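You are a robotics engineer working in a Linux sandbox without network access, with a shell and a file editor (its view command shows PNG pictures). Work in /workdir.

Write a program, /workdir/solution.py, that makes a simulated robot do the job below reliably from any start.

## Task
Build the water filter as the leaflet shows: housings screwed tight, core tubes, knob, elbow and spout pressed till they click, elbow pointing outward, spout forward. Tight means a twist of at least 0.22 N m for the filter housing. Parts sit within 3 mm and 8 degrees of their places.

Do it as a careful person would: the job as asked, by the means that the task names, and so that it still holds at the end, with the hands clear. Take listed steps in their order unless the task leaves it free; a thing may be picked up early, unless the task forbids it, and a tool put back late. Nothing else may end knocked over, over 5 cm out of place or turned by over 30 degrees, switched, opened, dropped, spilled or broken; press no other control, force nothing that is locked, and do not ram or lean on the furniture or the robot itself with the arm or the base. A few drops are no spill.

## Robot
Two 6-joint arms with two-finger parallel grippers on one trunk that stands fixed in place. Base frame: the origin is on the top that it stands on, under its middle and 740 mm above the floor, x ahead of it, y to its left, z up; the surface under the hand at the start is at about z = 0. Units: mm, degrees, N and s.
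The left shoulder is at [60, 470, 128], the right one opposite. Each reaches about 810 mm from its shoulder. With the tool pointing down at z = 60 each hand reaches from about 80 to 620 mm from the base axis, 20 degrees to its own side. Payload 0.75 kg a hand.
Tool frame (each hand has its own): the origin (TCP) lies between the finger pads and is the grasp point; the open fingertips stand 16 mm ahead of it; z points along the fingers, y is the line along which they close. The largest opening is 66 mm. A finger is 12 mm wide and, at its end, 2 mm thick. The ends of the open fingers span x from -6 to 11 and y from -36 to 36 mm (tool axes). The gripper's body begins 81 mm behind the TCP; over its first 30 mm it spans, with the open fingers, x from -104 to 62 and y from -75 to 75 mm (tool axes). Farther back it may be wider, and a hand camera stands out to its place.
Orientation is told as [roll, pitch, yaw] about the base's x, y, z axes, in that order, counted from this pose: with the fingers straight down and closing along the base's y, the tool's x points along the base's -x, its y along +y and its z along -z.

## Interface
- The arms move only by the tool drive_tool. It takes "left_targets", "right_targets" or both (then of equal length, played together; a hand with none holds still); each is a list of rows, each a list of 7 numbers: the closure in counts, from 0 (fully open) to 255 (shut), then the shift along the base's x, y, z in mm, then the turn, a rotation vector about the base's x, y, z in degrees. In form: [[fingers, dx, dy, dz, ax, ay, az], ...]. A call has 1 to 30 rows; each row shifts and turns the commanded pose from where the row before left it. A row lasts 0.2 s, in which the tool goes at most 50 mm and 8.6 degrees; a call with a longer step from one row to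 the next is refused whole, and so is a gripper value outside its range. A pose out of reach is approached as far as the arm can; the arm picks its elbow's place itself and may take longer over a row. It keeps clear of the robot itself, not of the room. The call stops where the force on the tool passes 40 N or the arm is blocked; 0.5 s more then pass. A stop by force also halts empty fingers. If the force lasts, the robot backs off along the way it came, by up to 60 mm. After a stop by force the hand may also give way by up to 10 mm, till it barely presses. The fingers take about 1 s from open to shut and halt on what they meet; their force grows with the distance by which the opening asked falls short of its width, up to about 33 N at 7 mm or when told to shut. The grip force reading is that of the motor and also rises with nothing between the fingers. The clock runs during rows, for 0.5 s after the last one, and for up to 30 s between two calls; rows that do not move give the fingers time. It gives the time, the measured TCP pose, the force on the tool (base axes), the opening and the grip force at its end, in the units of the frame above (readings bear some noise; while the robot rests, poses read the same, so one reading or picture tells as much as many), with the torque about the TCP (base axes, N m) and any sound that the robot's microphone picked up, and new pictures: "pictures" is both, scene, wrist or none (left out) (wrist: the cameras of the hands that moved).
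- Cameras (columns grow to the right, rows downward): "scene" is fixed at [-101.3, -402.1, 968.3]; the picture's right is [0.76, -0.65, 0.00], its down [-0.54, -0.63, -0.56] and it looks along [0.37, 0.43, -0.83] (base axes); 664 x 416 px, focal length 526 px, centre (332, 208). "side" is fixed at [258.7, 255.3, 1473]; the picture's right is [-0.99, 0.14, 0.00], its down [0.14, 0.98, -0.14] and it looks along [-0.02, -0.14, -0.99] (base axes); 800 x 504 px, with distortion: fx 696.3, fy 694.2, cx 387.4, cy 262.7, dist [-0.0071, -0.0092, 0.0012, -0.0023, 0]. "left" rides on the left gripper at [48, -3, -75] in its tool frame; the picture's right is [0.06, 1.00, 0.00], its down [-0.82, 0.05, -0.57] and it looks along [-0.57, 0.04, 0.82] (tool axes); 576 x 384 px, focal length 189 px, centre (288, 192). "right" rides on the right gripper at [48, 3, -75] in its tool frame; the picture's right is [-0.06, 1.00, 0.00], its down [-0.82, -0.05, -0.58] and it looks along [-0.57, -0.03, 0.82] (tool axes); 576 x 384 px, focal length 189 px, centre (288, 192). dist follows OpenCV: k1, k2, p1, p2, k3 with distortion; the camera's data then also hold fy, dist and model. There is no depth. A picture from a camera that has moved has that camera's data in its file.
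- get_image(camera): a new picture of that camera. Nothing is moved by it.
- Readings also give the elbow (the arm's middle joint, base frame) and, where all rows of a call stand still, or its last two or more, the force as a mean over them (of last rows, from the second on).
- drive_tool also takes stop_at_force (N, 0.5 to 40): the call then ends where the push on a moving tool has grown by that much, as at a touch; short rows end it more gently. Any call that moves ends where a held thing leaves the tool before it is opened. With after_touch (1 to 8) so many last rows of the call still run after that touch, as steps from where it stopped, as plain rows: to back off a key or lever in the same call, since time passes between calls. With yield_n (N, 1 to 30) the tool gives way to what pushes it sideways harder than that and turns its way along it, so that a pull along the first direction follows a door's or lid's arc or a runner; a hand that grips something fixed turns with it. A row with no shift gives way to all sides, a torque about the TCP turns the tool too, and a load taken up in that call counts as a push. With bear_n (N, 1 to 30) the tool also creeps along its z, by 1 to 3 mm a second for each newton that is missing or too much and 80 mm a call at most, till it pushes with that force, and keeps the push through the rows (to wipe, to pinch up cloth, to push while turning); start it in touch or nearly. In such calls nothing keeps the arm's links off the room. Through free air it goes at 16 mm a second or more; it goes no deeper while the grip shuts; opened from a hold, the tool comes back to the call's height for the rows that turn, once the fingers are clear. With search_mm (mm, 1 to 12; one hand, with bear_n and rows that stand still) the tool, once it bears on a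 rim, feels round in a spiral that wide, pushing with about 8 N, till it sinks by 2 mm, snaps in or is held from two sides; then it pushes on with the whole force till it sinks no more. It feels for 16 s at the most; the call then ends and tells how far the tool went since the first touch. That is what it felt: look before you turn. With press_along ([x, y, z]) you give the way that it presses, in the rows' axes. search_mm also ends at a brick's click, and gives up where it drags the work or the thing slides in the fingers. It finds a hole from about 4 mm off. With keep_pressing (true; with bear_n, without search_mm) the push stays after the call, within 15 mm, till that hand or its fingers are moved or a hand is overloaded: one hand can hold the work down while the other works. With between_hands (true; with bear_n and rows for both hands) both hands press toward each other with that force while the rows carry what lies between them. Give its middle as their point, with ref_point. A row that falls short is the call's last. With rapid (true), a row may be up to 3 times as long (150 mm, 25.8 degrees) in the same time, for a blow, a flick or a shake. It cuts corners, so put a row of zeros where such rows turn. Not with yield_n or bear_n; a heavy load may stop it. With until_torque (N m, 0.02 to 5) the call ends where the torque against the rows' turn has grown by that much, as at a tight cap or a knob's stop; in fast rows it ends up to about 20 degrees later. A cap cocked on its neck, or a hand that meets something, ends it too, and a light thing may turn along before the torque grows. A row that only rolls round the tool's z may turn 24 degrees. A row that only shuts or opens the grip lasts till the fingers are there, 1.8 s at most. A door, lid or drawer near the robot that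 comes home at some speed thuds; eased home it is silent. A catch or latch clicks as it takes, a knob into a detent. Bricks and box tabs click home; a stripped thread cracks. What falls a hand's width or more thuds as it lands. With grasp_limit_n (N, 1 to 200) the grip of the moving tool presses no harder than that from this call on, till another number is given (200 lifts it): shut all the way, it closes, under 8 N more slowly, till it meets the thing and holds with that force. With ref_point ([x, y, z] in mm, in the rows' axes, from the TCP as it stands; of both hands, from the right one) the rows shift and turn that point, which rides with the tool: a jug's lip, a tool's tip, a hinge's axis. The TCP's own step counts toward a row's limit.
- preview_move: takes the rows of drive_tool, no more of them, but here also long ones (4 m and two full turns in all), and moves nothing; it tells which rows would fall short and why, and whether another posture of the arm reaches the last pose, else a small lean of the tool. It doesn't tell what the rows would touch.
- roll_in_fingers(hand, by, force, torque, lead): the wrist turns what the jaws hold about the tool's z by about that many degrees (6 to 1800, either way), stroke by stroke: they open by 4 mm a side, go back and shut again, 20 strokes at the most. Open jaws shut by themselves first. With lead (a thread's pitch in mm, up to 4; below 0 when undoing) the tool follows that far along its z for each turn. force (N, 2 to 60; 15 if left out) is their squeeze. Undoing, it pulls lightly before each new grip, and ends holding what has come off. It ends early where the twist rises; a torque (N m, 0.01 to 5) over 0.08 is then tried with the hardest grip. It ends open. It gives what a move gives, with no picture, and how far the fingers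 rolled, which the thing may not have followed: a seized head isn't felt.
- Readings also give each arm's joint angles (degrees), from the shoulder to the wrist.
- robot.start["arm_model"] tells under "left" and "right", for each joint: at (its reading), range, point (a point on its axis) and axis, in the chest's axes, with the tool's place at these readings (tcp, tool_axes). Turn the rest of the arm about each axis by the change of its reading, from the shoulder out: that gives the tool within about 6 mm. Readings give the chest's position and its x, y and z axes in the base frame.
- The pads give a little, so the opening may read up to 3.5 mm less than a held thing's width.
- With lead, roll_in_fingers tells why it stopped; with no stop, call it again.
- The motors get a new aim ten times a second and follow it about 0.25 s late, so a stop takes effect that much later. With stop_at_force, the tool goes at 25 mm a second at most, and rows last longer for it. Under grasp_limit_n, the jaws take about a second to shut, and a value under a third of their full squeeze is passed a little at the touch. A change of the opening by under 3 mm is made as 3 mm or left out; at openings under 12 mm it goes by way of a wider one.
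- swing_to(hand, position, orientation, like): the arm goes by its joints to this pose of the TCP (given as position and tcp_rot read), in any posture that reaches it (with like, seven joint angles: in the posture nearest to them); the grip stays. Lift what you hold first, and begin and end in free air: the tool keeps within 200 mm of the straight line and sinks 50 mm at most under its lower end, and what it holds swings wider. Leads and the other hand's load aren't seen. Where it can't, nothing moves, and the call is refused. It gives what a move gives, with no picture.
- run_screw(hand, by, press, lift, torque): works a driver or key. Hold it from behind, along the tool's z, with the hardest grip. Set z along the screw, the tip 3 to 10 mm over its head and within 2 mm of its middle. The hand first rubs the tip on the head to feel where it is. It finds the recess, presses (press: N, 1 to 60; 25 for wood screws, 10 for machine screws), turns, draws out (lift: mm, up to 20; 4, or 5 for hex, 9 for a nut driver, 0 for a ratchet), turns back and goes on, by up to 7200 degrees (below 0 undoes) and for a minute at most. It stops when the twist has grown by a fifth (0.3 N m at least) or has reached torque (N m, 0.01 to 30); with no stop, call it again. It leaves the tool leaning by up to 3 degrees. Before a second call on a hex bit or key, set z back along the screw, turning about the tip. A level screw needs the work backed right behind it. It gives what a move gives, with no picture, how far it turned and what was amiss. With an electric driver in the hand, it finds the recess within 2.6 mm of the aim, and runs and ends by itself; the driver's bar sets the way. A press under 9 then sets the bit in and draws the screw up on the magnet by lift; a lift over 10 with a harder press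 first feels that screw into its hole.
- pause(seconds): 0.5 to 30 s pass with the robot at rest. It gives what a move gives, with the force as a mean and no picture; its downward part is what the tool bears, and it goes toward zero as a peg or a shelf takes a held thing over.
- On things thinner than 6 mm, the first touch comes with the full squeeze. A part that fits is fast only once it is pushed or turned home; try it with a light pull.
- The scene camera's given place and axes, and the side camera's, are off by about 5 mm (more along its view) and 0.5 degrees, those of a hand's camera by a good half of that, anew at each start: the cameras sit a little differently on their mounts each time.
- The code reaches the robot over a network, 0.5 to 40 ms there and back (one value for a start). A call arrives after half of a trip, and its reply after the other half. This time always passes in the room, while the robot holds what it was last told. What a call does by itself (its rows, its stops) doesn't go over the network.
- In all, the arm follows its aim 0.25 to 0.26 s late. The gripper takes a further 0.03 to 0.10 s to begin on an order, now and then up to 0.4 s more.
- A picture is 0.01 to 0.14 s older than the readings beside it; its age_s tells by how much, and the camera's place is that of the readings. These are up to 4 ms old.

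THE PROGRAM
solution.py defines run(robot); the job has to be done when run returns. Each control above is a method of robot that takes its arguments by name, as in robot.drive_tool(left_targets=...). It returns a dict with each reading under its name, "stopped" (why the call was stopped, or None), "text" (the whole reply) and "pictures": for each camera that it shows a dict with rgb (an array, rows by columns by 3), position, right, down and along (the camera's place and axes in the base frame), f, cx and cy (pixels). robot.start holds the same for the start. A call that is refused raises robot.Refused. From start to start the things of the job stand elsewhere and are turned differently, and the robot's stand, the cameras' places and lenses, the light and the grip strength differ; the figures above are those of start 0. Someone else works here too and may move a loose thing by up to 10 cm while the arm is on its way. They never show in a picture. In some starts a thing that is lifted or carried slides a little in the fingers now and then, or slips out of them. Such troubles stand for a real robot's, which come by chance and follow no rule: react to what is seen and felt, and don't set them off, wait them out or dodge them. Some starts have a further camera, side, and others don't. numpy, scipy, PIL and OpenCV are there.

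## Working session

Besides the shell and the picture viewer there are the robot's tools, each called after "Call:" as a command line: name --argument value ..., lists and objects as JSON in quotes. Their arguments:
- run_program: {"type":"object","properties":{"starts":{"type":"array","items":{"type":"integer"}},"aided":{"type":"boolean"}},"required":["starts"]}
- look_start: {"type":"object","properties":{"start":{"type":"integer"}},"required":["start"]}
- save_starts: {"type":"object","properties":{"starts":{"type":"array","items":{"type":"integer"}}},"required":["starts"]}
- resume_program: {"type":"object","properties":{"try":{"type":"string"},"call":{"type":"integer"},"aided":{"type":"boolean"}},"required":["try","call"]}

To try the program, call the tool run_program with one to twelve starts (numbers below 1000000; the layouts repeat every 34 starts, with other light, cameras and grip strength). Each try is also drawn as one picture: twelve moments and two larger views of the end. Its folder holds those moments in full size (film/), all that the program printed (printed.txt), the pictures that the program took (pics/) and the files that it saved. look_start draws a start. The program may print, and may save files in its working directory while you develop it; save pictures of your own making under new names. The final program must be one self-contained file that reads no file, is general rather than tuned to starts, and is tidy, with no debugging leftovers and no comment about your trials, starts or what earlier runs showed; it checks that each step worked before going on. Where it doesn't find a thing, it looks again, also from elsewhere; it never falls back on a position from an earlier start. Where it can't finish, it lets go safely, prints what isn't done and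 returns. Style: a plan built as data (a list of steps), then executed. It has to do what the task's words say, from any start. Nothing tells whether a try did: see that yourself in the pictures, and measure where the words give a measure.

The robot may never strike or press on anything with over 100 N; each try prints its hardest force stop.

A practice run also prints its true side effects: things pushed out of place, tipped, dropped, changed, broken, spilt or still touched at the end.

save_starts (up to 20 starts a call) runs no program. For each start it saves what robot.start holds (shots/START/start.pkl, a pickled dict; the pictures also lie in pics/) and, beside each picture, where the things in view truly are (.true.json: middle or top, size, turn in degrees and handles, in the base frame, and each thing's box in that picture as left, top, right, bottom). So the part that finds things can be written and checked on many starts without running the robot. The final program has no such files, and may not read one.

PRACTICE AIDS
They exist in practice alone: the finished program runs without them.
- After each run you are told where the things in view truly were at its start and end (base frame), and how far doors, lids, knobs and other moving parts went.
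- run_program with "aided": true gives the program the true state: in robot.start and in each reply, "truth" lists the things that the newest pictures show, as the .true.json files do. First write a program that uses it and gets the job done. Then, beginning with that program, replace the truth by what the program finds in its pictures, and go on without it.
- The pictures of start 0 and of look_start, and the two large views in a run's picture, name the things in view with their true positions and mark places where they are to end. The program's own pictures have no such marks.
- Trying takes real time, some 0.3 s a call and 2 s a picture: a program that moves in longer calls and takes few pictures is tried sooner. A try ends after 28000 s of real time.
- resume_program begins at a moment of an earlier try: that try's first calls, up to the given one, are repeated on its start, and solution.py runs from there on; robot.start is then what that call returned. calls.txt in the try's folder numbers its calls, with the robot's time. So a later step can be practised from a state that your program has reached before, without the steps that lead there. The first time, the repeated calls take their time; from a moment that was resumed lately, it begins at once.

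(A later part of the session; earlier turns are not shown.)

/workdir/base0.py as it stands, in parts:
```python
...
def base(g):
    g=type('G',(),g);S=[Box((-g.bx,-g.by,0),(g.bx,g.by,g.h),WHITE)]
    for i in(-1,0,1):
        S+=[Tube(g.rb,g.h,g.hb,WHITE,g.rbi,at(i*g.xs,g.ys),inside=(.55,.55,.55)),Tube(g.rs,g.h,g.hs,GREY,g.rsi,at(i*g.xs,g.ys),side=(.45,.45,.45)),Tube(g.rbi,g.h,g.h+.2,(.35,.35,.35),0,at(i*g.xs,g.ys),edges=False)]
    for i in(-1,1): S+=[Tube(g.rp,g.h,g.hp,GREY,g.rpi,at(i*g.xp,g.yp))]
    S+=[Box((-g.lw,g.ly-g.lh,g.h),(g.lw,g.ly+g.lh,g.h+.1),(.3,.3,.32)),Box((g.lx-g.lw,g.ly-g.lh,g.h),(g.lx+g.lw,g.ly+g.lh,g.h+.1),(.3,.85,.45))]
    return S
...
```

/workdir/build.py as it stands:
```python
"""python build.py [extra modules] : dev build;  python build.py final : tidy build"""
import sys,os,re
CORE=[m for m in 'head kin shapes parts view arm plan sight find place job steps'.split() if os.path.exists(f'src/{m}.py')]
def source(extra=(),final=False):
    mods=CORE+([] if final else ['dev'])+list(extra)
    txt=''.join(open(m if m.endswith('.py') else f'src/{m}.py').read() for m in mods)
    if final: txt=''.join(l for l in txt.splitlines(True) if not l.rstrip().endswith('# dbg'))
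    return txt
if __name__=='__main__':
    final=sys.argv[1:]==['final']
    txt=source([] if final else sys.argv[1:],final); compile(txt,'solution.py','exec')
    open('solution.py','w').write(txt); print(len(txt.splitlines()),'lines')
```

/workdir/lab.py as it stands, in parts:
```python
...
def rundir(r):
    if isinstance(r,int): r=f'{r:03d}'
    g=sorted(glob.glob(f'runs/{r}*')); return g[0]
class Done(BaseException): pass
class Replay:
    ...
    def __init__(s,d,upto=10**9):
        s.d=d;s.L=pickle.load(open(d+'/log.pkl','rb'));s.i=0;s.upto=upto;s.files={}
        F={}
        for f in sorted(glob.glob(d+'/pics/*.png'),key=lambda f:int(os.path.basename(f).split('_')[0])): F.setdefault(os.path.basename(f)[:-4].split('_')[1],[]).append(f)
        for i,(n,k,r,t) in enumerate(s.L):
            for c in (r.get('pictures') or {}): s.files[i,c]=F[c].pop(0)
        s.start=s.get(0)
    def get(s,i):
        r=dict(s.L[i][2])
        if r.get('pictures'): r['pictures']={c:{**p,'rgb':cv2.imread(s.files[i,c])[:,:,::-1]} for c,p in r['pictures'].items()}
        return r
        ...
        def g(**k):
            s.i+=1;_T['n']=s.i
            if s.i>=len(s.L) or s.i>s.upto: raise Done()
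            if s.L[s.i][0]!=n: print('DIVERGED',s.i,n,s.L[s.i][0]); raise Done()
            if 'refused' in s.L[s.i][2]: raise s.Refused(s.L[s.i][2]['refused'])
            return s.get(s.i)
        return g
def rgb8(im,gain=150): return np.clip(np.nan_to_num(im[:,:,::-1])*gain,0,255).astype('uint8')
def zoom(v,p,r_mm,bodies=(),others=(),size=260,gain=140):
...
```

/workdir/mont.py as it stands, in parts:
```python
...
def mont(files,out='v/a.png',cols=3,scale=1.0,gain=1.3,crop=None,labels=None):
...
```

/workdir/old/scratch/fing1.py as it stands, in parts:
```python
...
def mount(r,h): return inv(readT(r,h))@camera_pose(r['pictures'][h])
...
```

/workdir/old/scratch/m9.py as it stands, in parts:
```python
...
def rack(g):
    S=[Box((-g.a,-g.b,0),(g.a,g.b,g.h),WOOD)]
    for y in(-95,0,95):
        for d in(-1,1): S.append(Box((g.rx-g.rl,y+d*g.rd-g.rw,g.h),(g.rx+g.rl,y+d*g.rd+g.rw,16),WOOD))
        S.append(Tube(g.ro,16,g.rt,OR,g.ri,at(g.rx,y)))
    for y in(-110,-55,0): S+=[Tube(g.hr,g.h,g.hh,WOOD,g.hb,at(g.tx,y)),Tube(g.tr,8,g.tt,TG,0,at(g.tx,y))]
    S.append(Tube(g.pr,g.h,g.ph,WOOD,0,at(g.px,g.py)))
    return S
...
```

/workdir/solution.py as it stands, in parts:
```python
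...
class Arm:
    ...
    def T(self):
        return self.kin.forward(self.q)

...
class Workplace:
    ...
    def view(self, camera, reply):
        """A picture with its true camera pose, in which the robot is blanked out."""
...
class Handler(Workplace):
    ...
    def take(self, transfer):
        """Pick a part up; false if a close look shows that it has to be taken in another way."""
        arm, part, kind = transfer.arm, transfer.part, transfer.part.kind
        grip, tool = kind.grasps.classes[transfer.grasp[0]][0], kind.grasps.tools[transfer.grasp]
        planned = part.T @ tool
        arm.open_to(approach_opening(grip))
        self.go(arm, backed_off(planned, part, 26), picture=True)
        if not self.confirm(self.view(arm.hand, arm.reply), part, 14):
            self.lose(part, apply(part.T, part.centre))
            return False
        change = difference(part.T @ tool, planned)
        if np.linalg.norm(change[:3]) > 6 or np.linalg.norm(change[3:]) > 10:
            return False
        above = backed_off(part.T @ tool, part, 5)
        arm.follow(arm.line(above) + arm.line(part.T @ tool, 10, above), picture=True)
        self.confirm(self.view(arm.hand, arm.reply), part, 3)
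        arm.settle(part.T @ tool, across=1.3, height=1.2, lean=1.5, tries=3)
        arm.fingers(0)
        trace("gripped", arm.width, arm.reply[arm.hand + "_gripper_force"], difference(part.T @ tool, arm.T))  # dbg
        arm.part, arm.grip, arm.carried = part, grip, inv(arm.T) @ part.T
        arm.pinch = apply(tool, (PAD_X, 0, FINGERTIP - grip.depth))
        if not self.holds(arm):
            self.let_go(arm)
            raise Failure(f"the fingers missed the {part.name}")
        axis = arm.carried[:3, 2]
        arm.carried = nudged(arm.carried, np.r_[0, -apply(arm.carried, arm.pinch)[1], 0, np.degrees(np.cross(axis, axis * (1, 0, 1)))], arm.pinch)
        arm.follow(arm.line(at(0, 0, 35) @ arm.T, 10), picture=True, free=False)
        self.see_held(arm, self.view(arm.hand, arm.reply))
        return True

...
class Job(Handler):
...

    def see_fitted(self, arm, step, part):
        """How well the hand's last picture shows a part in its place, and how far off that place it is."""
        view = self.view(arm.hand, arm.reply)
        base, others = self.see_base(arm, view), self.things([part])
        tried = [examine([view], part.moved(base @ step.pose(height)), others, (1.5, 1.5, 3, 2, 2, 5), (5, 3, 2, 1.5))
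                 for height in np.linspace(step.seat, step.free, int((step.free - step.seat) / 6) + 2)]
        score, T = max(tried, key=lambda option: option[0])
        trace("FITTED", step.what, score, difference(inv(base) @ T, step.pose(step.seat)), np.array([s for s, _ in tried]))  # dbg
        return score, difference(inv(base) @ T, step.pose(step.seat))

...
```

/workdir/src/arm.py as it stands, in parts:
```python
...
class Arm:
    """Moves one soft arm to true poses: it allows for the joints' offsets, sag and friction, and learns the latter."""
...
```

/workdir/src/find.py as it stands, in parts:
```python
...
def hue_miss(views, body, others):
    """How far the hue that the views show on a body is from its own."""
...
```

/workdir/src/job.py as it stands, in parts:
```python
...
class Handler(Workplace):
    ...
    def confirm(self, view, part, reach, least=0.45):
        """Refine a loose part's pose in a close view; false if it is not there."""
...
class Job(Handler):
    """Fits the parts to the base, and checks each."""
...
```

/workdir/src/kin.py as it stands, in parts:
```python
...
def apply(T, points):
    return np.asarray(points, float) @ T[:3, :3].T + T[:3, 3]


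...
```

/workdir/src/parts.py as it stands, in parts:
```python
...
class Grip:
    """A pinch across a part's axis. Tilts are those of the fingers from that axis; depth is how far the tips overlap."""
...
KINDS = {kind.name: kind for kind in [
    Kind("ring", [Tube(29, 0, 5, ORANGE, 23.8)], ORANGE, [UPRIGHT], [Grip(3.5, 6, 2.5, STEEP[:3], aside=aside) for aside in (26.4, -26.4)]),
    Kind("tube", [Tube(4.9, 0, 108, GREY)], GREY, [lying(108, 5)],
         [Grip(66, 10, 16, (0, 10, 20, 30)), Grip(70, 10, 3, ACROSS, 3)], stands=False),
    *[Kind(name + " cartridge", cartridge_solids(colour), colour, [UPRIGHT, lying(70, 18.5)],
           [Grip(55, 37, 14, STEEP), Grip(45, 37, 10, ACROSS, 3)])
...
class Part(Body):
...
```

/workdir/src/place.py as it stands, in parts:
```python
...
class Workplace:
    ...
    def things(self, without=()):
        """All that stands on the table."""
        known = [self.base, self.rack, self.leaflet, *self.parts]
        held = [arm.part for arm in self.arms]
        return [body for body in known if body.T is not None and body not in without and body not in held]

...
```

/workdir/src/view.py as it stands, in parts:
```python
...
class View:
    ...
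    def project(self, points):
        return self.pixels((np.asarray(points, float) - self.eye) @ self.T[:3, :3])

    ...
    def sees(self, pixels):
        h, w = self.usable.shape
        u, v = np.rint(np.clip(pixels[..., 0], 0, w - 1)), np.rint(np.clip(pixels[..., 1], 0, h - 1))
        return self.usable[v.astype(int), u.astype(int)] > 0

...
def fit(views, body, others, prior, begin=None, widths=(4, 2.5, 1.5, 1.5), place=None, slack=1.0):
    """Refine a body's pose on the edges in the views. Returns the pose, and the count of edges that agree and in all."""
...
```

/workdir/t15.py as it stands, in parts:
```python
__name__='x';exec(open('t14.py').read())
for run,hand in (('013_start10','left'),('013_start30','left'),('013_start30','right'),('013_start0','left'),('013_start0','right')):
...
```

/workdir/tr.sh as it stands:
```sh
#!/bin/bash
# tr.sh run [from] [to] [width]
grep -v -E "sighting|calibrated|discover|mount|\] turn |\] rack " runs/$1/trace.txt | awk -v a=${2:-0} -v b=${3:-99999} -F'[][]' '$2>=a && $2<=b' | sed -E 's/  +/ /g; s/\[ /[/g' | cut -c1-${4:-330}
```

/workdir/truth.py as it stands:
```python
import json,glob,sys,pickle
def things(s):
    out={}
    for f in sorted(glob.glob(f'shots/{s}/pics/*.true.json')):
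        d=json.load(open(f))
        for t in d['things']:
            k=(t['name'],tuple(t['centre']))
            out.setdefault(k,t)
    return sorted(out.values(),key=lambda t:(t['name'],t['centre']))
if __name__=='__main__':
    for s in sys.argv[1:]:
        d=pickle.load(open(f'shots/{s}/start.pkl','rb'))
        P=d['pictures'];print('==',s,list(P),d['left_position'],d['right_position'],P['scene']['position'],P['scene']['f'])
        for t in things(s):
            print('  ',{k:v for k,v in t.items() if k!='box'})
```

View /workdir/v/a.png

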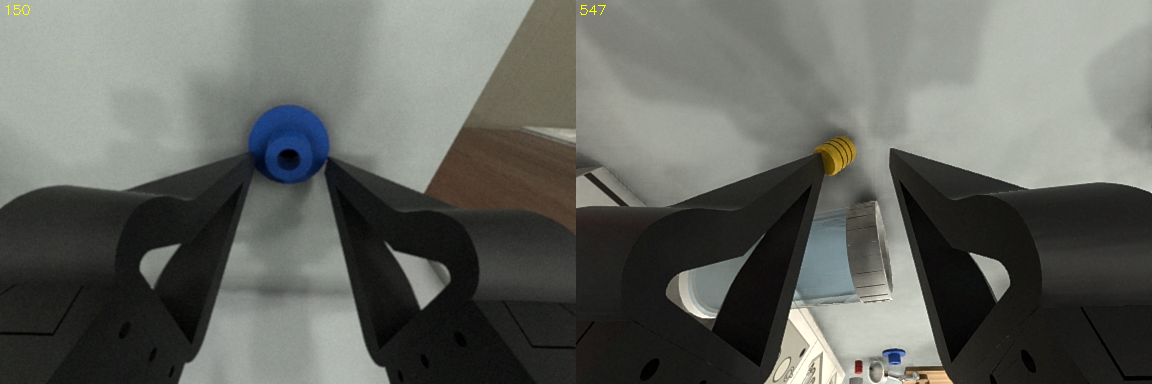

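```bash
cd /workdir && cat > snap.py <<'EOF'
"""python snap.py run... : replay with the run's own code, keep the state at each vision call -> runs/X/snaps.pkl"""
import sys,os,glob,pickle,cv2
lab=open('lab.py').read()
for run in sys.argv[1:]:
    d=sorted(glob.glob(f'runs/{run}*'))[0]
    G={'__name__':'x','os':os,'glob':glob}
    exec(compile(open(d+'/solution.py').read(),'sol','exec'),G)
    exec(lab[lab.index('class Done'):lab.index('def rgb8')],G)
    S=[]
    def state(j,tag,arm,**k):
        S.append(dict(tag=tag,n=G['_T']['n'],hand=arm.hand,offset=[a.offset.copy() for a in j.arms],mount=[a.mount.copy() for a in j.arms],white=dict(j.white),
          reply=[{k:v for k,v in a.reply.items() if k not in('pictures','text')} for a in j.arms],base=j.base.T.copy(),rack=j.rack.T.copy(),leaflet=j.leaflet.T.copy(),
          parts=[(p.name,p.T.copy(),p.seat) for p in j.parts],held=None if arm.part is None else (j.parts.index(arm.part),arm.grip.__dict__,arm.pinch,arm.carried),**k))
    H,J=G['Handler'],G['Job']
    def wrap(cls,name,f):
        old=getattr(cls,name)
        def new(j,*a,**k): f(j,*a,**k); return old(j,*a,**k)
        setattr(cls,name,new)
    wrap(H,'confirm',lambda j,view,part,reach,least=.45: state(j,'confirm',view.arm,part=j.parts.index(part),reach=reach))
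    wrap(H,'see_held',lambda j,arm,view: state(j,'held',arm))
    wrap(J,'see_fitted',lambda j,arm,step,part: state(j,'fitted',arm,part=j.parts.index(part),step=step.what))
    try: G['main'](G['Replay'](d))
    except G['Done']: pass
    pickle.dump(S,open(d+'/snaps.pkl','wb')); print(run,len(S),G['_T']['n'])
EOF
(python snap.py 013_start0 013_start6 013_start10 > v/sn1.txt 2>&1 &) ; python snap.py 013_start13 013_start23 013_start30 2>&1 | grep -v TROUBLE | tail -20; sleep 20; grep -v TROUBLE v/sn1.txt | tail
```

```text
  File "sol", line 1744, in fetch
  File "sol", line 1663, in take
  File "sol", line 780, in settle
  File "sol", line 767, in nudge
  File "sol", line 724, in play
x.Interrupted: stopped in row 2 (right hand): the force on the tool passed its limit at 40 N (the readings are from after the stop); the commanded pose is now the measured one

During handling of the above exception, another exception occurred:

Traceback (most recent call last):
  File "/workdir/snap.py", line 22, in <module>
    try: G['main'](G['Replay'](d))
         ~~~~~~~~~^^^^^^^^^^^^^^^^
  File "sol", line 1976, in main
  File "sol", line 1941, in run
  File "sol", line 1911, in perform
  File "sol", line 1889, in recover
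  File "sol", line 794, in relax
  File "sol", line 724, in play
x.Interrupted: stopped in row 2 (right hand): the force on the tool passed its limit at 52 N (the readings are from after the stop); the commanded pose is now the measured one
```

```bash
cd /workdir && sed -i "s/    except G\['Done'\]: pass/    except (G['Done'],Exception): pass/" snap.py && python snap.py 013_start13 013_start23 013_start30 2>&1 | grep -v TROUBLE | tail -20; grep -v TROUBLE v/sn1.txt | tail -4; ./tr.sh 013_start13 536 570 260
```

```text
not done: sediment top disc the disc could not be taken
not done: carbon top disc the disc could not be taken
not done: carbon housing out of reach
not done: mineral housing out of reach
013_start13 145 558
013_start23 22 96
not done: spout there is no way to bring the spout to its place
013_start30 158 747
  File "sol", line 1729, in put_aside
  File "sol", line 1707, in put_down
  File "sol", line 1702, in best_turn
x.Failure: the tube sits badly in the fingers
[537] choose inlet strainer right 3.49 13 0 5 [462.83 -316.34 0.01] [0. 0. 1. 360. -45. 0.]
[538] confirm strainer 0.00 [0. 0. 0. 0. 0. 0.] [0. 0.]
[540] choose inlet strainer right 3.49 13 0 5 [465.04 -314.71 0.13] [0. 0. 1. 360. -45. 0.]
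[541] confirm strainer 0.00 [0. 0. 0. 0. 0. 0.] [0. 0.]
[543] choose inlet strainer right 3.49 13 0 5 [466.6 -314.45 0.04] [0. 0. 1. 360. -45. 0.]
[544] confirm strainer 0.00 [0. 0. 0. 0. 0. 0.] [0. 0.]
[546] choose inlet strainer right 3.52 13 0 6 [468.59 -313.15 -0.31] [0. 0. 1. 360. -45. 0.]
[547] confirm strainer 0.30 [2.74 -2.82 0.03 -0. 0.01 -0. ] [0.3 0.3]
[549] choose inlet strainer right 3.52 13 0 6 [467.29 -313.12 -0.4 ] [0. 0. 1. 360. -45. 0.]
[550] confirm strainer 0.28 [-2.81 -3.68 0.01 0. -0.02 0. ] [0.28 0.2 ]
[552] choose inlet strainer right 3.44 13 0 3 [448.67 -315.29 -0.31] [0. 0. 1. 360. -45. 0.]
[553] confirm strainer 0.63 [-0.82 1.42 -0.76 0.01 -0.04 0.03] [0.63 0.63]
[554] confirm strainer 0.67 [0.3 1.24 -0.41 -0.03 -0.01 -0.01] [0.67 0.67]
[554] settle 0 [13.84 1.24 5.93 -0.49 -1.5 0.64]
[555] settle 1 [21.23 2.75 6.31 -0.97 -1.45 -0.98]
[556] settle 2 [24.69 4.2 6.57 -0.06 -2.38 -1.24]
[557] TOLD stopped in row 2 (right hand): the force on the tool passed its limit at 40 N (the readings are from after the stop); the commanded pose is now the measured one
[557] TROUBLE inlet strainer stopped in row 2 (right hand): the force on the tool passed its limit at 40 N (the readings are from after the stop); the commanded pose is now the measured one
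[558] TOLD stopped in row 2 (right hand): the force on the tool passed its limit at 52 N (the readings are from after the stop); the commanded pose is now the measured one
[558] Traceback (most recent call last):
```

```bash
cd /workdir && grep -h -E "\] (enter|rubbed|lowered|pressed|FITTED)" runs/013_start{30,10}/trace.txt | sed -E 's/  +/ /g; s/\[ /[/g; s/heard//' | grep -v "housing" | cut -c1-150 | awk 'NR<=135'
```

```text
[40] enter [0.8 -1.65 43.98 -0.48 -0.16 0. ] [9.9, -23.0, 4.5]
[43] FITTED sediment seal ring 0.62 [-1.2 -0.73 8.94 0.26 -0.36 0.05] [0.58 0.56 0.56 0.62]
[52] enter [1.64 -0.58 41.01 -0.11 -0.14 -0.09] [2.2, -3.3, 7.3]
[55] FITTED carbon seal ring 0.82 [-0.75 0.56 -0.37 -1.34 0.3 0.01] [0.8 0.8 0.82 0. ]
[67] enter [-0.27 0.14 43.54 -0.18 -0.05 -0.23] [0.6, -0.6, 19.8]
[70] FITTED mineral seal ring 0.80 [-1.82 -0.26 -1.13 -0.41 -0.25 0.02] [0.75 0.77 0.8 0.07]
[80] enter [-0.04 -0.24 40.63 -0.03 0.08 -0.1 ] [4.4, -9.5, 4.0]
[81] lowered [0.55 0.28 29.7 -0. -0.09 -0.03] [1.1, -3.1, 5.4]
[82] pressed 7 [0.02 0.7 -0.2 0.09 -0.06 -0.04] [-2.0, 2.2, 13.3] 
[83] pressed 12 [-0. 0.88 -1.13 0.06 0.03 0.03] [-4.1, 9.7, 14.7] : snap
[86] FITTED sediment core tube 0.52 [0.36 -0.46 -0.4 -0.91 0.55 -0.04] [0.52 0.5 ]
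[94] enter [0.09 0.67 38.51 0.03 -0.04 -0.07] [1.4, -1.7, 5.6]
[95] lowered [0.08 -0.31 30.12 -0.14 -0.11 -0.31] [1.6, -3.8, 6.5]
[96] pressed 7 [-0.04 0.12 -0.51 -0.21 -0.02 -0.04] [6.7, -14.1, 20.3] : snap
[99] FITTED carbon core tube 0.55 [-0.43 0.13 0.33 -0.03 0.78 -0.01] [0.53 0.55]
[109] enter [0.58 -0.27 40.86 -0.12 -0.06 -0.16] [1.1, -3.4, 5.2]
[110] lowered [-0.12 -0.63 30.14 -0.26 -0.06 0.08] [1.5, -1.6, 5.7]
[111] pressed 7 [-0.33 0.1 -0.54 -0.05 -0.04 0.07] [-0.8, 1.7, 14.5] 
[112] pressed 12 [-0.93 0.59 -1.28 0.08 0.15 0.08] [-2.1, -1.6, 23.1] : snap
[115] FITTED mineral core tube 0.56 [-0.37 -0.2 0.08 -0.69 0.79 0.02] [0.53 0.56]
[124] enter [1.16 0.64 132.11 0.05 -0.21 0.07] [3.6, 6.2, 12.1]
[125] lowered [-1.4 -0.03 43.52 0.11 -0.12 0.13] [-1.5, -0.3, 6.7]
[128] FITTED sediment cartridge 0.78 [-0.04 -0.43 1.41 -0.66 -1.12 0.01] [0.78 0.78]
[137] enter [-0.73 1.2 130.42 0.26 -0.1 0.28] [9.1, 24.3, 7.2]
[138] lowered [0.1 -0.18 47.04 0.04 -0.21 0.37] [0.0, -1.0, 6.5]
[141] FITTED carbon cartridge 0.82 [1.13 -0.76 0.22 -0.63 -1.11 0.03] [0.82 0.82]
[151] enter [0.32 0.39 132.62 -0.17 -0.24 0.21] [1.8, -3.2, 4.9]
[152] lowered [0.11 -0.89 48.84 -0.27 -0.34 0.26] [-0.1, 2.1, 7.5]
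[155] FITTED mineral cartridge 0.71 [-0.65 0.15 0.3 -0.7 1.62 0.01] [0.71 0.71]
[167] enter [1.05 1.19 133.21 0.15 -0.39 0.08] [6.1, 13.0, 9.3]
[168] lowered [-0.87 0.71 116.63 0.19 0.13 0.09] [-1.5, 1.1, 8.2]
[171] FITTED sediment top disc 0.72 [0.22 1.2 -1.69 -0.74 -0.56 -0.01] [0.72 0.72]
[181] enter [0.16 -0.48 133.75 -0.17 -0.15 0.04] [4.5, -11.1, 4.2]
[182] lowered [0.97 -1.33 119.88 -0.41 -0.38 0.19] [3.4, -5.6, 14.9]
[185] FITTED carbon top disc 0.74 [1.25 -0.09 -0.83 -0.18 0.73 0.01] [0.74 0.74]
[195] enter [0.27 -0.11 132.71 -0.43 -0.12 -0.09] [-0.5, -3.5, 4.9]
[196] lowered [-0.07 -0.78 117.41 -0.74 -0.23 0.05] [1.4, -0.7, 6.3]
[199] FITTED mineral top disc 0.73 [-0.11 -0.29 -2.31 -0.51 0.67 0.02] [0.73 0.73]
[215] enter [1. 0.09 42.21 0.07 -0.11 -0.07] [4.4, 8.1, 4.6]
[339] enter [0.05 3.05 43.16 0.61 -0.1 0.05] [7.9, 21.9, 3.5]
[340] rubbed 2.50 [-1.84 1.34 42.87 0.41 -0.13 0.01] [5.1, 16.1, -1.2]
[342] rubbed 4.00 [-2.71 1.05 44.7 0.56 -0.27 0.37] [3.1, 7.6, -2.0]
[363] enter [-0.47 1.83 41.19 0.13 -0.04 -0.18] [-4.9, 10.3, 3.2]
[482] enter [-0.2 0.55 38.91 0.03 -0.02 0.04] [0.0, -0.2, 7.8]
[596] enter [-1.56 2.59 54.88 0.47 -0.24 0.3 ] [-2.2, -2.9, 6.4]
[597] lowered [0.82 -0.31 50.62 0.08 -0.04 -0.08] [-4.3, -13.5, 3.2]
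[600] FITTED inlet strainer 0.26 [-0.09 0.48 -0.52 -0.14 -0.03 0. ] [0.26 0.22 0.1 0.05 0.02]
[625] enter [1.27 -0.54 54.48 -0.78 -0.08 0.82] [1.8, -3.1, 10.2]
[626] lowered [1.46 -1.91 54.48 -0.48 -0.19 0.08] [-9.7, 11.7, 2.3]
[629] FITTED check valve 0.00 [0.01 -0.01 -0.01 0. 0. 0. ] [0. 0. 0. 0. 0.]
[642] enter [0.33 0.97 38.89 0.07 -0.16 0.33] [-1.0, -3.7, 13.8]
[643] pressed 7 [0.49 1.69 7.88 0.69 -0.54 0.07] [-0.7, -3.2, 26.8] 
[644] pressed 12 [0.03 0.53 2.7 0.19 -0.34 0.13] [0.2, -1.4, 26.3] 
[645] pressed 17 [-0.22 -0.06 -1.09 -0.1 -0.23 0.27] [3.4, 7.3, 29.3] : snap
[648] FITTED knob 0.80 [0.18 0.08 0.78 1.03 3.32 -0.16] [0.79 0.8 0.79]
[691] enter [0.12 0.01 50.57 -0.24 -0.11 -0.04] [0.5, 3.8, 13.1]
[692] pressed 7 [-0.35 -0.45 -0.96 -0.03 -0.04 0.29] [0.1, 0.9, 19.1] : snap
[695] FITTED elbow 0.61 [0.46 -0.44 0.55 -0.57 -0.39 -0.35] [0.61 0.6 ]
[719] enter [-2. -2.08 57.85 -0.56 -0.22 -0.07] [1.4, -3.8, 22.6]
[720] rubbed 2.50 [-3.41 -1.75 54.98 -0.45 0.1 -0.31] [-5.0, 7.2, 8.9]
[721] pressed 7 [-2.22 -1.02 2.73 -0.39 -0.04 0.75] [1.0, -1.9, 26.0] 
[722] pressed 12 [-5.26 -0.9 -1. -0.25 0.49 0.01] [-2.6, -0.4, 25.4] 
[723] pressed 17 [-8.46 -0.01 -5.99 0.23 1.01 -0.16] [-4.6, -3.2, 25.8] 
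[728] enter [0.25 -1.28 52.21 -0.09 0.03 0.11] [0.8, -0.1, 4.9]
[729] pressed 7 [0.35 0.29 -2.94 0.29 -0.02 0.13] [3.6, -3.5, 16.4] 
[730] pressed 12 [1.99 0.42 -3.57 0.22 -0.32 0.11] [7.4, -5.9, 24.2] 
[731] pressed 17 [1.89 1.4 -4.76 0.33 -0.31 -0.11] [4.5, -3.9, 23.9] 
[37] enter [0.85 -1.56 42.51 -0.32 -0.13 0.04] [2.6, -2.2, 19.1]
[40] FITTED sediment seal ring 0.82 [0. -0.21 -1.78 -0.16 -0.26 0.02] [0.81 0.81 0.82 0. ]
[50] enter [1.01 -0.57 41.73 -0.34 -0.16 0. ] [1.5, -2.6, 8.7]
[53] FITTED carbon seal ring 0.16 [0.81 -0.59 9.73 -0.27 -0.27 0.01] [0. 0.16 0.11 0. ]
[61] enter [0.96 -0.08 43.47 -0.17 -0.11 0.05] [1.2, -0.7, 10.5]
[64] FITTED mineral seal ring 0.85 [0.38 0.07 -1.77 0.25 -2.02 -0.03] [0.85 0.85 0.79 0.01]
[74] enter [0.28 -0.57 38.35 -0.02 0.01 0.02] [1.6, -1.0, 6.3]
[75] lowered [-0.11 0.08 29.53 -0.08 -0.06 0.18] [1.7, -1.7, 8.2]
[76] pressed 7 [-0.83 0.38 -0.85 -0. -0.02 -0.11] [1.8, -2.7, 15.4] : snap
[79] FITTED sediment core tube 0.60 [0.07 0.35 0.01 0.01 -0.28 -0.01] [0.6 0.58]
[87] enter [0.72 -1.46 42.48 -0.26 -0.26 -0.25] [3.1, -5.6, 14.3]
[88] rubbed 2.50 [-0.23 1.83 35.81 0.39 0.25 -0.15] [-0.2, -0.1, 3.1]
[89] lowered [0.22 -0.69 31.78 -0.06 0.03 -0.2 ] [3.0, -4.9, 4.5]
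[90] pressed 7 [-0. -1.15 0.07 -0.19 0.08 -0.18] [2.4, -5.6, 19.2] : snap
[93] FITTED carbon core tube 0.63 [0.26 -0.1 0.67 -0.15 -0.5 -0. ] [0.63 0.63]
[104] enter [0.04 0.27 39.05 0. 0.15 0.02] [1.4, -3.9, 5.7]
[105] lowered [0.27 -0.09 29.76 0. 0.14 -0.02] [0.5, -3.2, 5.8]
[106] pressed 7 [-0.1 -0.38 -0.74 0. 0.14 -0.11] [-2.3, 6.6, 12.2] : snap
[109] FITTED mineral core tube 0.46 [0.2 0.14 0.18 0.13 -0.44 -0.01] [0.46 0.45]
[120] enter [-0.17 -0.05 131.37 0.01 0.06 -0.23] [1.0, -1.0, 7.2]
[121] lowered [0.38 0.11 45.36 0.28 -0.12 -0.22] [-1.2, -1.7, 7.3]
[124] FITTED sediment cartridge 0.66 [-0.47 0.65 1.39 0.8 -1.31 0.03] [0.66 0.66]
[134] enter [0.94 -0.71 132.21 0.1 -0.23 -0.02] [3.6, -7.0, 4.3]
[135] lowered [0.13 -0.39 46.1 -0.01 0.01 0.16] [-0.7, -3.4, 15.3]
[138] FITTED carbon cartridge 0.85 [-2.23 -0.65 1.65 -1.06 1.45 0.05] [0.85 0.85]
[151] enter [0.34 -0.15 129.79 0.08 -0.18 0.14] [8.1, -22.2, 5.5]
[152] lowered [-0.06 0.04 46.91 -0.17 0.03 -0.25] [-0.5, -2.5, 5.7]
[155] FITTED mineral cartridge 0.56 [0.33 0. 0.37 -0.41 -1.48 -0.01] [0.56 0.56]
[162] enter [0.92 -0.5 133.71 -0.31 -0.25 -0.04] [-0.5, -0.2, 8.6]
[163] lowered [0.08 -0.4 114.73 0.04 -0.03 -0.02] [0.2, -2.1, 10.0]
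[166] FITTED sediment top disc 0.76 [0.6 0.97 -0.91 0.47 -0.39 -0.01] [0.76 0.76]
[174] enter [-0.21 0.25 130.7 -0.36 -0.24 -0.17] [2.3, -3.8, 5.6]
[175] lowered [0.16 0.17 115.14 -0.61 -0.39 -0.04] [0.7, -1.7, 6.6]
[178] FITTED carbon top disc 0.69 [-0.47 -0.08 0.05 -0.2 -0.68 -0.04] [0.69 0.69]
[190] enter [-0.55 -0.8 126.53 -0.33 0.12 -0. ] [6.7, 16.1, 4.5]
[191] lowered [-0.43 -0.61 115.54 0.32 -0.15 -0.04] [9.1, 21.7, 3.3]
[194] FITTED mineral top disc 0.82 [0.28 -0.61 -0.55 0.8 0.44 0.02] [0.82 0.82]
[217] enter [-0.59 -0.34 41.06 0.09 -0.03 -0.13] [4.8, -8.7, 10.9]
[345] enter [-0.76 -0.2 42.1 -0.32 0.2 -0.08] [1.7, -5.0, 18.2]
[476] enter [-0.54 -1.15 41.15 -0.17 -0.07 0.12] [2.8, -11.8, -4.0]
[572] enter [0.29 -0.16 54.59 -0.51 -0.18 0.05] [-2.8, 1.5, 10.8]
[573] lowered [0.15 -0.85 49.46 -0.32 -0.07 -0.02] [-0.8, -0.4, 8.1]
[576] FITTED inlet strainer 0.02 [-0.22 -0.04 -0.35 0.01 -0.04 -0. ] [0.02 0. 0. 0. 0. ]
[585] enter [0.71 1.17 53.79 0.1 -0.02 -0.05] [6.6, -17.6, 16.2]
[586] lowered [0.53 -0.07 54.19 -0.31 -0.29 0.03] [9.8, -27.0, 3.2]
[589] FITTED check valve 0.00 [0.14 -0.35 -0.64 0.07 0.02 -0. ] [0. 0. 0. 0. 0.]
[611] enter [0.26 -3.29 37.06 -0.63 -0.07 -0.08] [0.2, -0.7, 17.5]
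[612] pressed 7 [0.19 -1.4 3.53 -0.81 -0.13 0.07] [-3.4, 4.5, 23.0] 
[613] pressed 12 [-0.2 -1.45 3.15 -0.71 -0.12 -0.03] [0.0, -1.0, 20.5] 
[614] pressed 17 [-0.6 -1.6 2.65 -0.48 -0.2 -0.11] [4.1, -10.0, 26.7] 
[615] pressed 22 [-1.05 1.34 -1.65 0.36 0.21 -0.17] [2.6, -8.1, 26.0] 
[616] pressed 27 [-1.25 1.31 -1.78 0.4 0.1 -0.05] [5.7, -12.6, 32.4] 
[624] enter [3.69 -3.59 39.11 -0.82 -0.89 0.32] [2.1, 6.5, 17.7]
[634] enter [0.62 1.27 38.52 0.35 -0.62 -0.39] [-5.4, -1.2, 18.5]
```

```bash
cd /workdir && cat >> lab.py <<'EOF'
def snaps(run): return pickle.load(open(rundir(run)+'/snaps.pkl','rb'))
_R={}
def restore(run,s):
    """job, arm, view at a snapshot"""
    if run not in _R: R=Replay(rundir(run));_R[run]=(R,Job(R))
    R,j=_R[run];j.white=s['white'];j.base.T,j.rack.T,j.leaflet.T=s['base'].copy(),s['rack'],s['leaflet']
    j.parts=[Part(KINDS[n],T.copy()) for n,T,_ in s['parts']]
    for p,(_,_,seat) in zip(j.parts,s['parts']): p.seat=seat
    for a,o,m,r in zip(j.arms,s['offset'],s['mount'],s['reply']): a.offset,a.mount,a.reply,a.part=o,m,r,None
    arm=next(a for a in j.arms if a.hand==s['hand'])
    if s['held']: k,g,arm.pinch,arm.carried=s['held'];arm.part=j.parts[k];arm.grip=Grip(**{f:g[f] for f in g if f in Grip.__dataclass_fields__})
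    n=max(i for i,c in R.files if c==arm.hand and i<=s['n']);arm.reply=R.get(n)
    return j,arm,j.view(arm.hand,arm.reply)
EOF
python snap.py 013_start6 | tail -1; cat > t16.py <<'EOF'
exec(open('lab.py').read())
import collections
out=collections.defaultdict(list)
for run in sys.argv[1:]:
    last=None
    for s in snaps(run):
        if s['tag']!='confirm' or s['reach']<8: continue
        name=s['parts'][s['part']][0];key=(name,tuple((s['parts'][s['part']][1][:2,3]/15).round()))
        if key==last: continue
        last=key
        j,arm,v=restore(run,s);p=j.parts[s['part']];j.confirm(v,p,s['reach'],0.0)
        T,a,c=fit([v],p,j.things([p]),(1,1,.7,.3,.3,2),widths=(1.5,1.5),slack=1.3)
        uv=v.project(apply(p.T,p.centre))
        out[name].append(f"{run[9:]}/{s['n']}:{a/(c+12):.2f},{c},h{hue_miss([v],p,j.things([p])):.2f}"+('' if v.sees(uv) else '!'))
for k,v in out.items(): print(k,' '.join(v))
EOF
python t16.py 013_start0 013_start13 013_start30 013_start10
```

```text
013_start6 22 105Traceback (most recent call last):
  File "/workdir/t16.py", line 6, in <module>
    for s in snaps(run):
             ~~~~~^^^^^
  File "<string>", line 50, in snaps
FileNotFoundError: [Errno 2] No such file or directory: 'runs/013_start10/snaps.pkl'
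```

```bash
cd /workdir && (python snap.py 013_start0 | tail -1 &) ; python snap.py 013_start10 | tail -1; sleep 45; ls runs/013*/snaps.pkl; python t16.py 013_start0 013_start13 013_start30 013_start10
```

```text
013_start10 140 637
runs/013_start0/snaps.pkl
runs/013_start10/snaps.pkl
runs/013_start13/snaps.pkl
runs/013_start23/snaps.pkl
runs/013_start30/snaps.pkl
runs/013_start6/snaps.pkl
ring 0/30:0.63,179,h0.09! 0/33:0.64,184,h0.07! 0/47:0.64,178,h0.05! 0/57:0.73,168,h0.07! 13/30:0.55,182,h0.07! 13/41:0.56,165,h0.06 13/53:0.53,182,h0.07! 30/30:0.57,187,h0.04! 30/44:0.61,166,h0.04 30/56:0.48,169,h0.04! 30/59:0.60,162,h0.05! 10/30:0.53,165,h0.04 10/41:0.58,178,h0.07 10/54:0.49,183,h0.06
tube 0/70:0.63,95,h0.03 0/84:0.68,95,h0.02 0/100:0.77,96,h0.03 13/64:0.63,101,h0.01 13/79:0.64,103,h0.02 13/93:0.64,106,h0.03 30/71:0.60,108,h0.02 30/87:0.55,99,h0.02 30/100:0.71,106,h0.02 10/65:0.58,105,h0.02 10/80:0.70,100,h0.03 10/94:0.64,97,h0.03
white cartridge 0/118:0.65,355,h0.01 13/108:0.69,322,h0.00 30/117:0.63,227,h0.01 10/110:0.71,350,h0.01
black cartridge 0/134:0.80,291,h0.02 13/122:0.82,198,h0.02 30/129:0.81,312,h0.02 10/125:0.79,209,h0.02
green cartridge 0/148:0.79,226,h0.04 13/133:0.81,196,h0.05 30/144:0.75,270,h0.05 10/139:0.07,200,h0.41 10/142:0.76,185,h0.04
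disc 0/163:0.73,164,h0.09 0/179:0.74,180,h0.05 0/192:0.80,187,h0.05 13/147:0.00,168,h0.66 13/150:0.34,169,h0.05 13/356:0.66,144,h0.02 30/157:0.72,180,h0.03 30/173:0.70,159,h0.03 30/186:0.70,156,h0.05 10/156:0.68,163,h0.06 10/167:0.75,174,h0.08 10/180:0.79,181,h0.07
housing 0/209:0.54,336,h0.02 0/219:0.56,167,h0.03 0/341:0.46,240,h0.02 0/355:0.43,334,h0.03 0/360:0.46,340,h0.02 0/476:0.40,185,h0.02 0/479:0.60,84,h0.03 0/484:0.55,192,h0.03 0/495:0.70,159,h0.02 0/521:0.67,181,h0.01 13/369:0.34,251,h0.02 13/503:0.55,287,h0.02 30/201:0.44,176,h0.02 30/308:0.42,249,h0.02 30/311:0.45,246,h0.02 30/323:0.51,312,h0.02 30/349:0.52,287,h0.02 30/457:0.55,181,h0.03 30/469:0.65,160,h0.01 10/196:0.65,251,h0.02 10/205:0.54,196,h0.02 10/313:0.59,210,h0.02 10/321:0.68,221,h0.01 10/324:0.63,126,h0.01 10/334:0.61,207,h0.01 10/440:0.58,326,h0.02 10/448:0.68,341,h0.01 10/463:0.61,213,h0.01
strainer 0/654:0.63,70,h0.04 0/665:0.73,41,h0.05 13/532:0.19,24,h0.07! 13/553:0.67,76,h0.03 30/571:0.70,70,h0.06 30/582:0.60,41,h0.03 10/566:0.61,72,h0.06
valve 0/685:0.81,74,h0.11 30/601:0.73,78,h0.05 30/613:0.62,43,h0.07 10/577:0.81,67,h0.05
knob 0/701:0.83,61,h0.01 30/631:0.74,106,h0.02 10/591:0.70,101,h0.01 10/599:0.70,68,h0.02
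elbow 0/722:0.59,223,h0.01 30/667:0.65,181,h0.02 30/677:0.68,130,h0.01
spout 0/740:0.37,204,h0.07 0/779:0.41,194,h0.30 0/802:0.24,228,h0.03 0/813:0.34,270,h0.02 0/823:0.36,238,h0.02 0/870:0.59,186,h0.07 30/697:0.63,322,h0.02 30/708:0.57,198,h0.01 30/738:0.15,123,h0.01
```

```bash
cd /workdir && cat > t17.py <<'EOF'
"""python t17.py run/call ... : zoom on confirm snapshots"""
exec(open('lab.py').read())
ims=[];L=[]
for a in sys.argv[1:]:
    run,n=a.split('/');s=[s for s in snaps(run) if s['n']==int(n) and s['tag']=='confirm'][0]
    j,arm,v=restore(run,s);p=j.parts[s['part']];j.confirm(v,p,s['reach'],0.0)
    ims.append(zoom(v,apply(p.T,p.centre),p.reach*1.35+6,[p],j.things([p]),size=380));L.append(a)
mont(ims,labels=L,cols=3,scale=1,gain=1)
EOF
python t17.py 013_start13/150 013_start13/369 013_start0/740 013_start0/813 013_start0/779 013_start30/738
```

```text
(no output)
```

View /workdir/v/a.png

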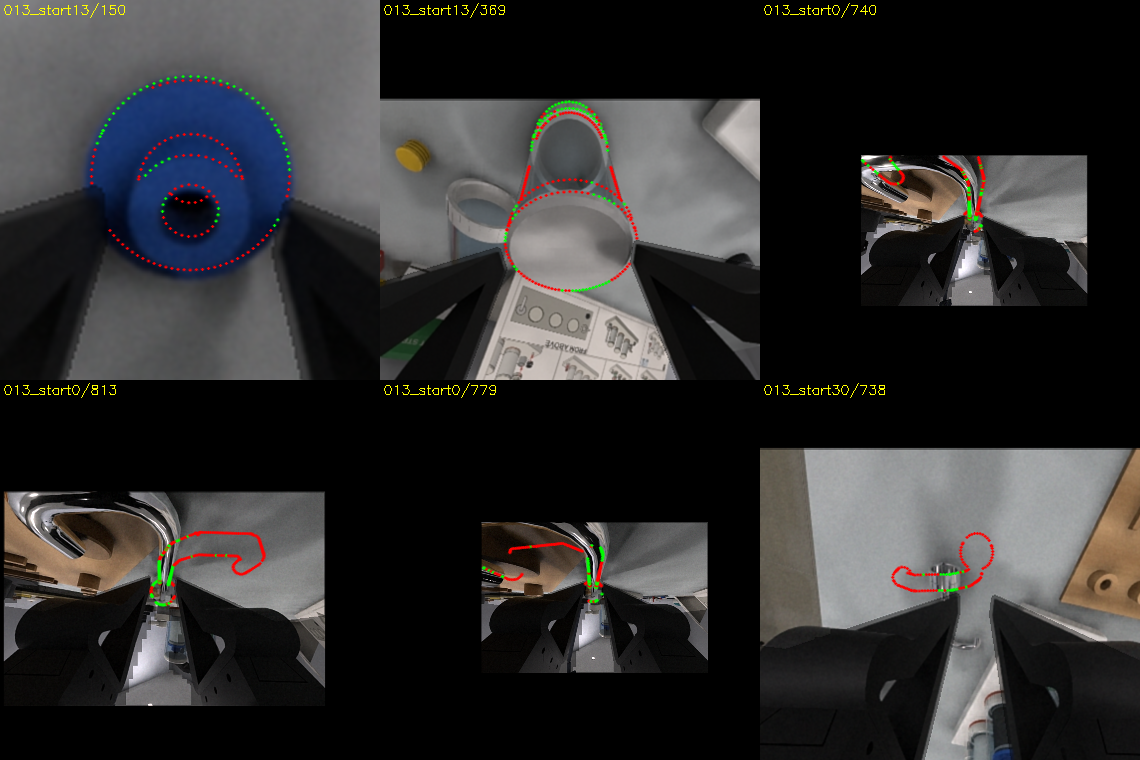

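```bash
cd /workdir && cat > t18.py <<'EOF'
exec(open('lab.py').read())
R=Replay(rundir('013_start13'));a=Arm(R,'left');print(a.kin.limits.T,a.kin.crank,a.kin.upper,a.kin.fore,a.kin.hand)
for run in ('013_start13','013_start23','013_start0','013_start30'):
    R=Replay(rundir(run));n=0
    for i,(nm,k,r,t) in enumerate(R.L):
        if 'out of reach' in r.get('text',''):
            n+=1
            if n<3:
                h='left' if 'left_targets' in k else 'right'
                print(run,i,len(k[h+'_targets']),[l for l in r['text'].split('\n') if 'out of reach' in l][0][:420],r[h+'_position'],r[h+'_joint angles'])
    print(run,n,R.L[-1][2].get('t'),int(R.L[-1][3]-R.L[0][3]),len(R.L),len(R.files), int(R.L[0][3]%100000))
R=Replay(rundir('013_start0'));print(R.L[1][1],R.L[1][2]['text'][:300],R.L[1][2]['t'],R.L[2][2]['t'])
EOF
python t18.py; for s in 0 10 30 13; do grep -E "\] (stroke|roll|screw)" runs/013_start$s/trace.txt | sed -E 's/  +/ /g; s/\[ /[/g' | awk '/screw/{if(o)print o; o="s'$s':";} /stroke/{k=$3} /roll/{t=$(NF-1); if (t>0.14) o=o" "(k*240+$3)":"t} END{print o}'; done
```

```text
[[-175. -104.    2. -175. -105. -175.]
 [ 175.   70.  178.  175.  126.  175.]] 11.227694039194239 305.84371826146764 300.0130163842896 199.7132694639993
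013_start13 500 14 right hand out of reach, approached as far as the arm can: row 13 (row 13: the arm would meet the robot's body; short by 12.0 mm and 0.0 degrees) [223.5, -356.4, 53.0] [44.0, -40.0, 0.0, 164.9, -20.8, 26.9, 37.3]
013_start13 504 10 right hand out of reach, approached as far as the arm can: row 8 (row 8: the arm would meet the robot's body; short by 6.0 mm and 0.0 degrees) [220.0, -363.4, 52.2] [41.6, -42.1, 0.0, 165.7, -16.4, 28.0, 29.8]
013_start13 8 1427.0 1232 559 337 23560
013_start23 43 24 left hand out of reach, approached as far as the arm can: row 23 (row 23: the arm would meet the robot's body; short by 6.0 mm and 0.0 degrees) [168.2, 364.3, 47.1] [45.5, -28.4, 0.0, 153.8, -1.0, 55.5, 34.1]
013_start23 47 5 left hand out of reach, approached as far as the arm can: row 2 (row 2: the arm would meet the robot's body; short by 4.0 mm and 1.0 degrees) [167.3, 363.5, 46.5] [46.0, -28.4, 0.0, 153.9, -1.1, 55.3, 33.9]
013_start23 4 222.9 237 97 56 23560
013_start0 352 11 right hand out of reach, approached as far as the arm can: row 8 (row 8: joint 5 at its end (1 is at the shoulder); short by 8.0 mm and 0.0 degrees) [362.1, -236.7, 130.3] [23.9, 40.4, 0.0, 68.5, 33.8, 125.3, 31.3]
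013_start0 882 11 left hand out of reach, approached as far as the arm can: row 10 (row 10: joint 5 at its end (1 is at the shoulder); short by 9.0 mm and 0.0 degrees) [158.8, 22.7, 120.3] [84.3, 50.8, 0.0, 38.6, -19.3, 125.8, -27.6]
013_start0 2 2090.9 2384 886 313 23591
013_start30 320 10 right hand out of reach, approached as far as the arm can: row 8 (row 8: joint 5 at its end (1 is at the shoulder); short by 5.0 mm and 0.0 degrees) [425.5, -278.1, 124.2] [40.3, 45.1, 0.0, 58.2, -33.8, 125.5, -43.2]
013_start30 1 1490.2 1821 748 216 23559
{'hand': 'left', 'position': [290.0, 500.0, 290.0], 'orientation': [0.0, 0.0, 0.0]} t: 1.9
left_position: [294.9, 499.1, 285.0]
left_tcp_rot: [-0.1, 1.1, -0.2]
left_contact_force: [11.6, 0.8, 5.9]
left_wrist_torque: [-0.02, -0.3, 0.03]
left_width: 66.0
left_gripper_force: 0.1
left_joint angles: [-7.0, -21.5, 0.0, 100.8, -0.1, 101.8, -7.2]
left_elbow: [6.0, 463.0, 428.9]
right_posit 1.9 4.2
s0: 1128:0.85
s0: 1128:0.97
s0: 792:0.15 816:0.17 840:0.17 864:0.21 894:0.34 900:0.40 906:0.39 912:0.34 918:0.33 924:0.32 930:0.41 936:0.40 942:0.29 948:0.27 954:0.39 960:0.36 984:0.31 990:0.27 996:0.25 1002:0.35 1008:0.32 1014:0.34 1020:0.26 1026:0.38 1032:0.44 1038:0.45 1044:0.29 1050:0.40 1056:0.41 1062:0.40 1068:0.41 1074:0.48 1080:0.53 1086:0.47 1092:0.43 1098:0.62
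s10: 120:0.16 312:0.19 528:0.15 1104:0.46 1110:0.50 1116:0.71
s10: 1080:0.15 1104:0.53 1110:0.75
s10: 1104:0.61
s30: 1104:0.18 1128:0.76
s30: 1056:0.15 1128:1.03
s30: 72:0.15 1104:0.36 1110:0.76
s13: 456:0.16 480:0.17 1104:0.24 1110:0.55 1116:0.77
```

```bash
cd /workdir && ./tr.sh 013_start10 604 637 200 | grep -v -E "confirm|gripped"; grep -h -E "\] held" runs/013_start{0,10,30}/trace.txt | grep SLID | sed -E 's/  +/ /g; s/\[ /[/g' | cut -c1-170
```

```text
[604] settle 1 [-0.29 1.58 -3.09 -0.03 0.15 0.06]
[605] settle 2 [0.09 0.19 1.5 -0.01 0.06 0.14]
[607] held knob 24.70 48 57 [0.15 0.01 -0.24 0.02 -0.09 -0.01] 48 57 [0.19 0.01 -0.31 0.03 -0.27 -0. ]
[608] held knob 24.70 48 57 [0.11 0.05 -0.17 0. -0.08 -0. ] 48 57 [0.13 0.05 -0.19 0.03 -0.24 -0. ]
[608] base 391 459 [-0.88 0.64 -0.59 -0.01 0.35 0.05]
[609] settle 0 [0. 0.59 -1.89 -0.14 -0.17 -0.12]
[610] settle 1 [0.61 0. 0.2 -0.49 -0.42 0.12]
[611] enter [0.26 -3.29 37.06 -0.63 -0.07 -0.08] [0.2, -0.7, 17.5]
[612] pressed 7 [0.19 -1.4 3.53 -0.81 -0.13 0.07] [-3.4, 4.5, 23.0] 
[613] pressed 12 [-0.2 -1.45 3.15 -0.71 -0.12 -0.03] [0.0, -1.0, 20.5] 
[614] pressed 17 [-0.6 -1.6 2.65 -0.48 -0.2 -0.11] [4.1, -10.0, 26.7] 
[615] pressed 22 [-1.05 1.34 -1.65 0.36 0.21 -0.17] [2.6, -8.1, 26.0] 
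[616] pressed 27 [-1.25 1.31 -1.78 0.4 0.1 -0.05] [5.7, -12.6, 32.4] 
[616] TROUBLE knob the knob did not click
[619] held knob 24.20 SLID 6 56 [-2. 0.02 -0.23 -0. 0.02 0. ] 42 42 [-3.72 0.13 -7.96 0.22 21.19 -0.02]
[619] base 403 468 [0.07 -0.13 -0.36 -0.05 0.35 0.02]
[620] settle 0 [-0.75 1.61 -3.36 0.4 0.71 0.39]
[621] settle 1 [2.58 -1.52 1.49 -0.75 -0.9 0.63]
[622] settle 2 [-1.1 1.54 -2.71 0.55 -0.08 0.42]
[623] settle 3 [-1.4 0.06 0.32 -0.48 0. 0.39]
[624] enter [3.69 -3.59 39.11 -0.82 -0.89 0.32] [2.1, 6.5, 17.7]
[625] TOLD stopped in row 6 (left hand): the force on the tool passed its limit at 40 N (the readings are from after the stop); the commanded pose is now the measured one
[625] TROUBLE knob the knob did not click
[627] TROUBLE knob the knob sits badly in the fingers
[631] held knob 24.00 SLID 13 60 [0.73 -0.41 0.27 0.04 0.1 -0.04] 40 47 [-4.92 0.19 4.95 0.22 18.4 -0.09]
[631] base 65 99 [0.57 -0.69 0.15 -0.19 -0.29 0.33]
[632] settle 0 [0.5 8.13 -1.65 1. -0.04 -0.07]
[633] settle 1 [-0.63 0.01 -1.43 -0.23 0.39 0.2 ]
[634] enter [0.62 1.27 38.52 0.35 -0.62 -0.39] [-5.4, -1.2, 18.5]
[635] TOLD stopped in row 6 (left hand): the force on the tool passed its limit at 41 N (the readings are from after the stop); the commanded pose is now the measured one
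[635] TROUBLE knob the knob did not click
[637] Traceback (most recent call last):
[199] held disc 20.40 SLID 30 154 [0.65 0.18 0.41 0.01 -0.02 -0. ] 76 157 [1.01 0.02 4.82 -0.16 -0.44 0.02]
[215] held housing 54.80 SLID 76 289 [0.42 0. 0.18 0.13 -0.34 -0.21] 102 282 [0.12 0.33 -6.97 0.08 -2.24 -0.04]
[348] held housing 54.20 SLID 78 182 [0.78 -0.33 1.46 -0.1 1.13 -0.26] 97 215 [1.3 -0.31 4.57 -0.45 -0.54 -0.41]
[517] held housing 54.20 SLID 31 164 [-0.15 0.4 0.83 -0.09 -0.04 0. ] 98 196 [-1.81 -0.2 4.53 0.04 8.2 -0. ]
[659] held strainer 14.00 SLID 15 34 [0.51 0.59 0.22 -0.07 -0.07 -0. ] 24 30 [-2.74 -0.16 5.52 0.1 -6.52 0. ]
[876] held spout 8.60 SLID 43 195 [0.94 -0.67 -0.43 0.04 -0.12 0.19] 58 155 [0.9 0.3 -7.8 -0.06 2.16 -0.43]
[878] held spout 8.60 SLID 33 161 [0.51 0.26 0.81 0.03 0.4 0.18] 47 163 [0.39 0.38 -0.01 0.4 2.99 -0.93]
[44] held ring 4.30 SLID 65 141 [0. 0.35 0.49 0.93 -0.32 -0.14] 87 131 [-0.34 -0.16 1.11 1.12 -6.54 -0.06]
[330] held housing 54.50 SLID 76 168 [-0.26 -0.15 -0.61 0.29 -0.12 0.79] 108 182 [0.12 -0.24 1.1 0.99 -2.23 0.92]
[469] held housing 54.50 SLID 88 201 [0.4 -0.37 -0.64 -0.24 0.51 0.07] 120 223 [-3.17 0.14 1.81 -0.05 2.92 0. ]
[569] held strainer 14.20 SLID 12 31 [-0.98 -0.11 -0.08 -0. -0.04 0. ] 27 29 [0.48 0.04 0.44 0.03 -11.58 -0. ]
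[619] held knob 24.20 SLID 6 56 [-2. 0.02 -0.23 -0. 0.02 0. ] 42 42 [-3.72 0.13 -7.96 0.22 21.19 -0.02]
[631] held knob 24.00 SLID 13 60 [0.73 -0.41 0.27 0.04 0.1 -0.04] 40 47 [-4.92 0.19 4.95 0.22 18.4 -0.09]
[316] held housing 54.10 SLID 76 183 [-0.07 0.25 0.03 0.01 -0.01 0.03] 110 193 [0.26 0.31 2.96 0.03 0.63 0.03]
[330] held housing 54.30 SLID 78 257 [0.03 -1.62 0.05 -0.78 0.13 0.44] 118 283 [-6.3 -0.68 3.72 -0.52 4.8 0.1 ]
[463] held housing 54.30 SLID 37 157 [-1.6 -0.28 -0.68 0.02 -0.22 0.04] 53 70 [-2.7 0.07 -5.08 -0.06 9.87 -0.04]
[577] held strainer 13.90 SLID 16 34 [0.74 0.03 0.07 -0.01 -0.05 0. ] 28 29 [-0.62 0.05 1.63 -0.04 -7.06 -0. ]
[590] held strainer 14.10 SLID 36 56 [-0.88 -0.06 -0.21 0.01 -0.07 -0. ] 56 59 [0.05 -0.06 1.56 0.12 -7.59 -0.01]
[637] held knob 24.70 SLID 51 68 [-0.09 -0.01 0.07 -0.02 0.37 0. ] 67 67 [-0.14 -0.01 -0.15 0. 2.77 -0. ]
```

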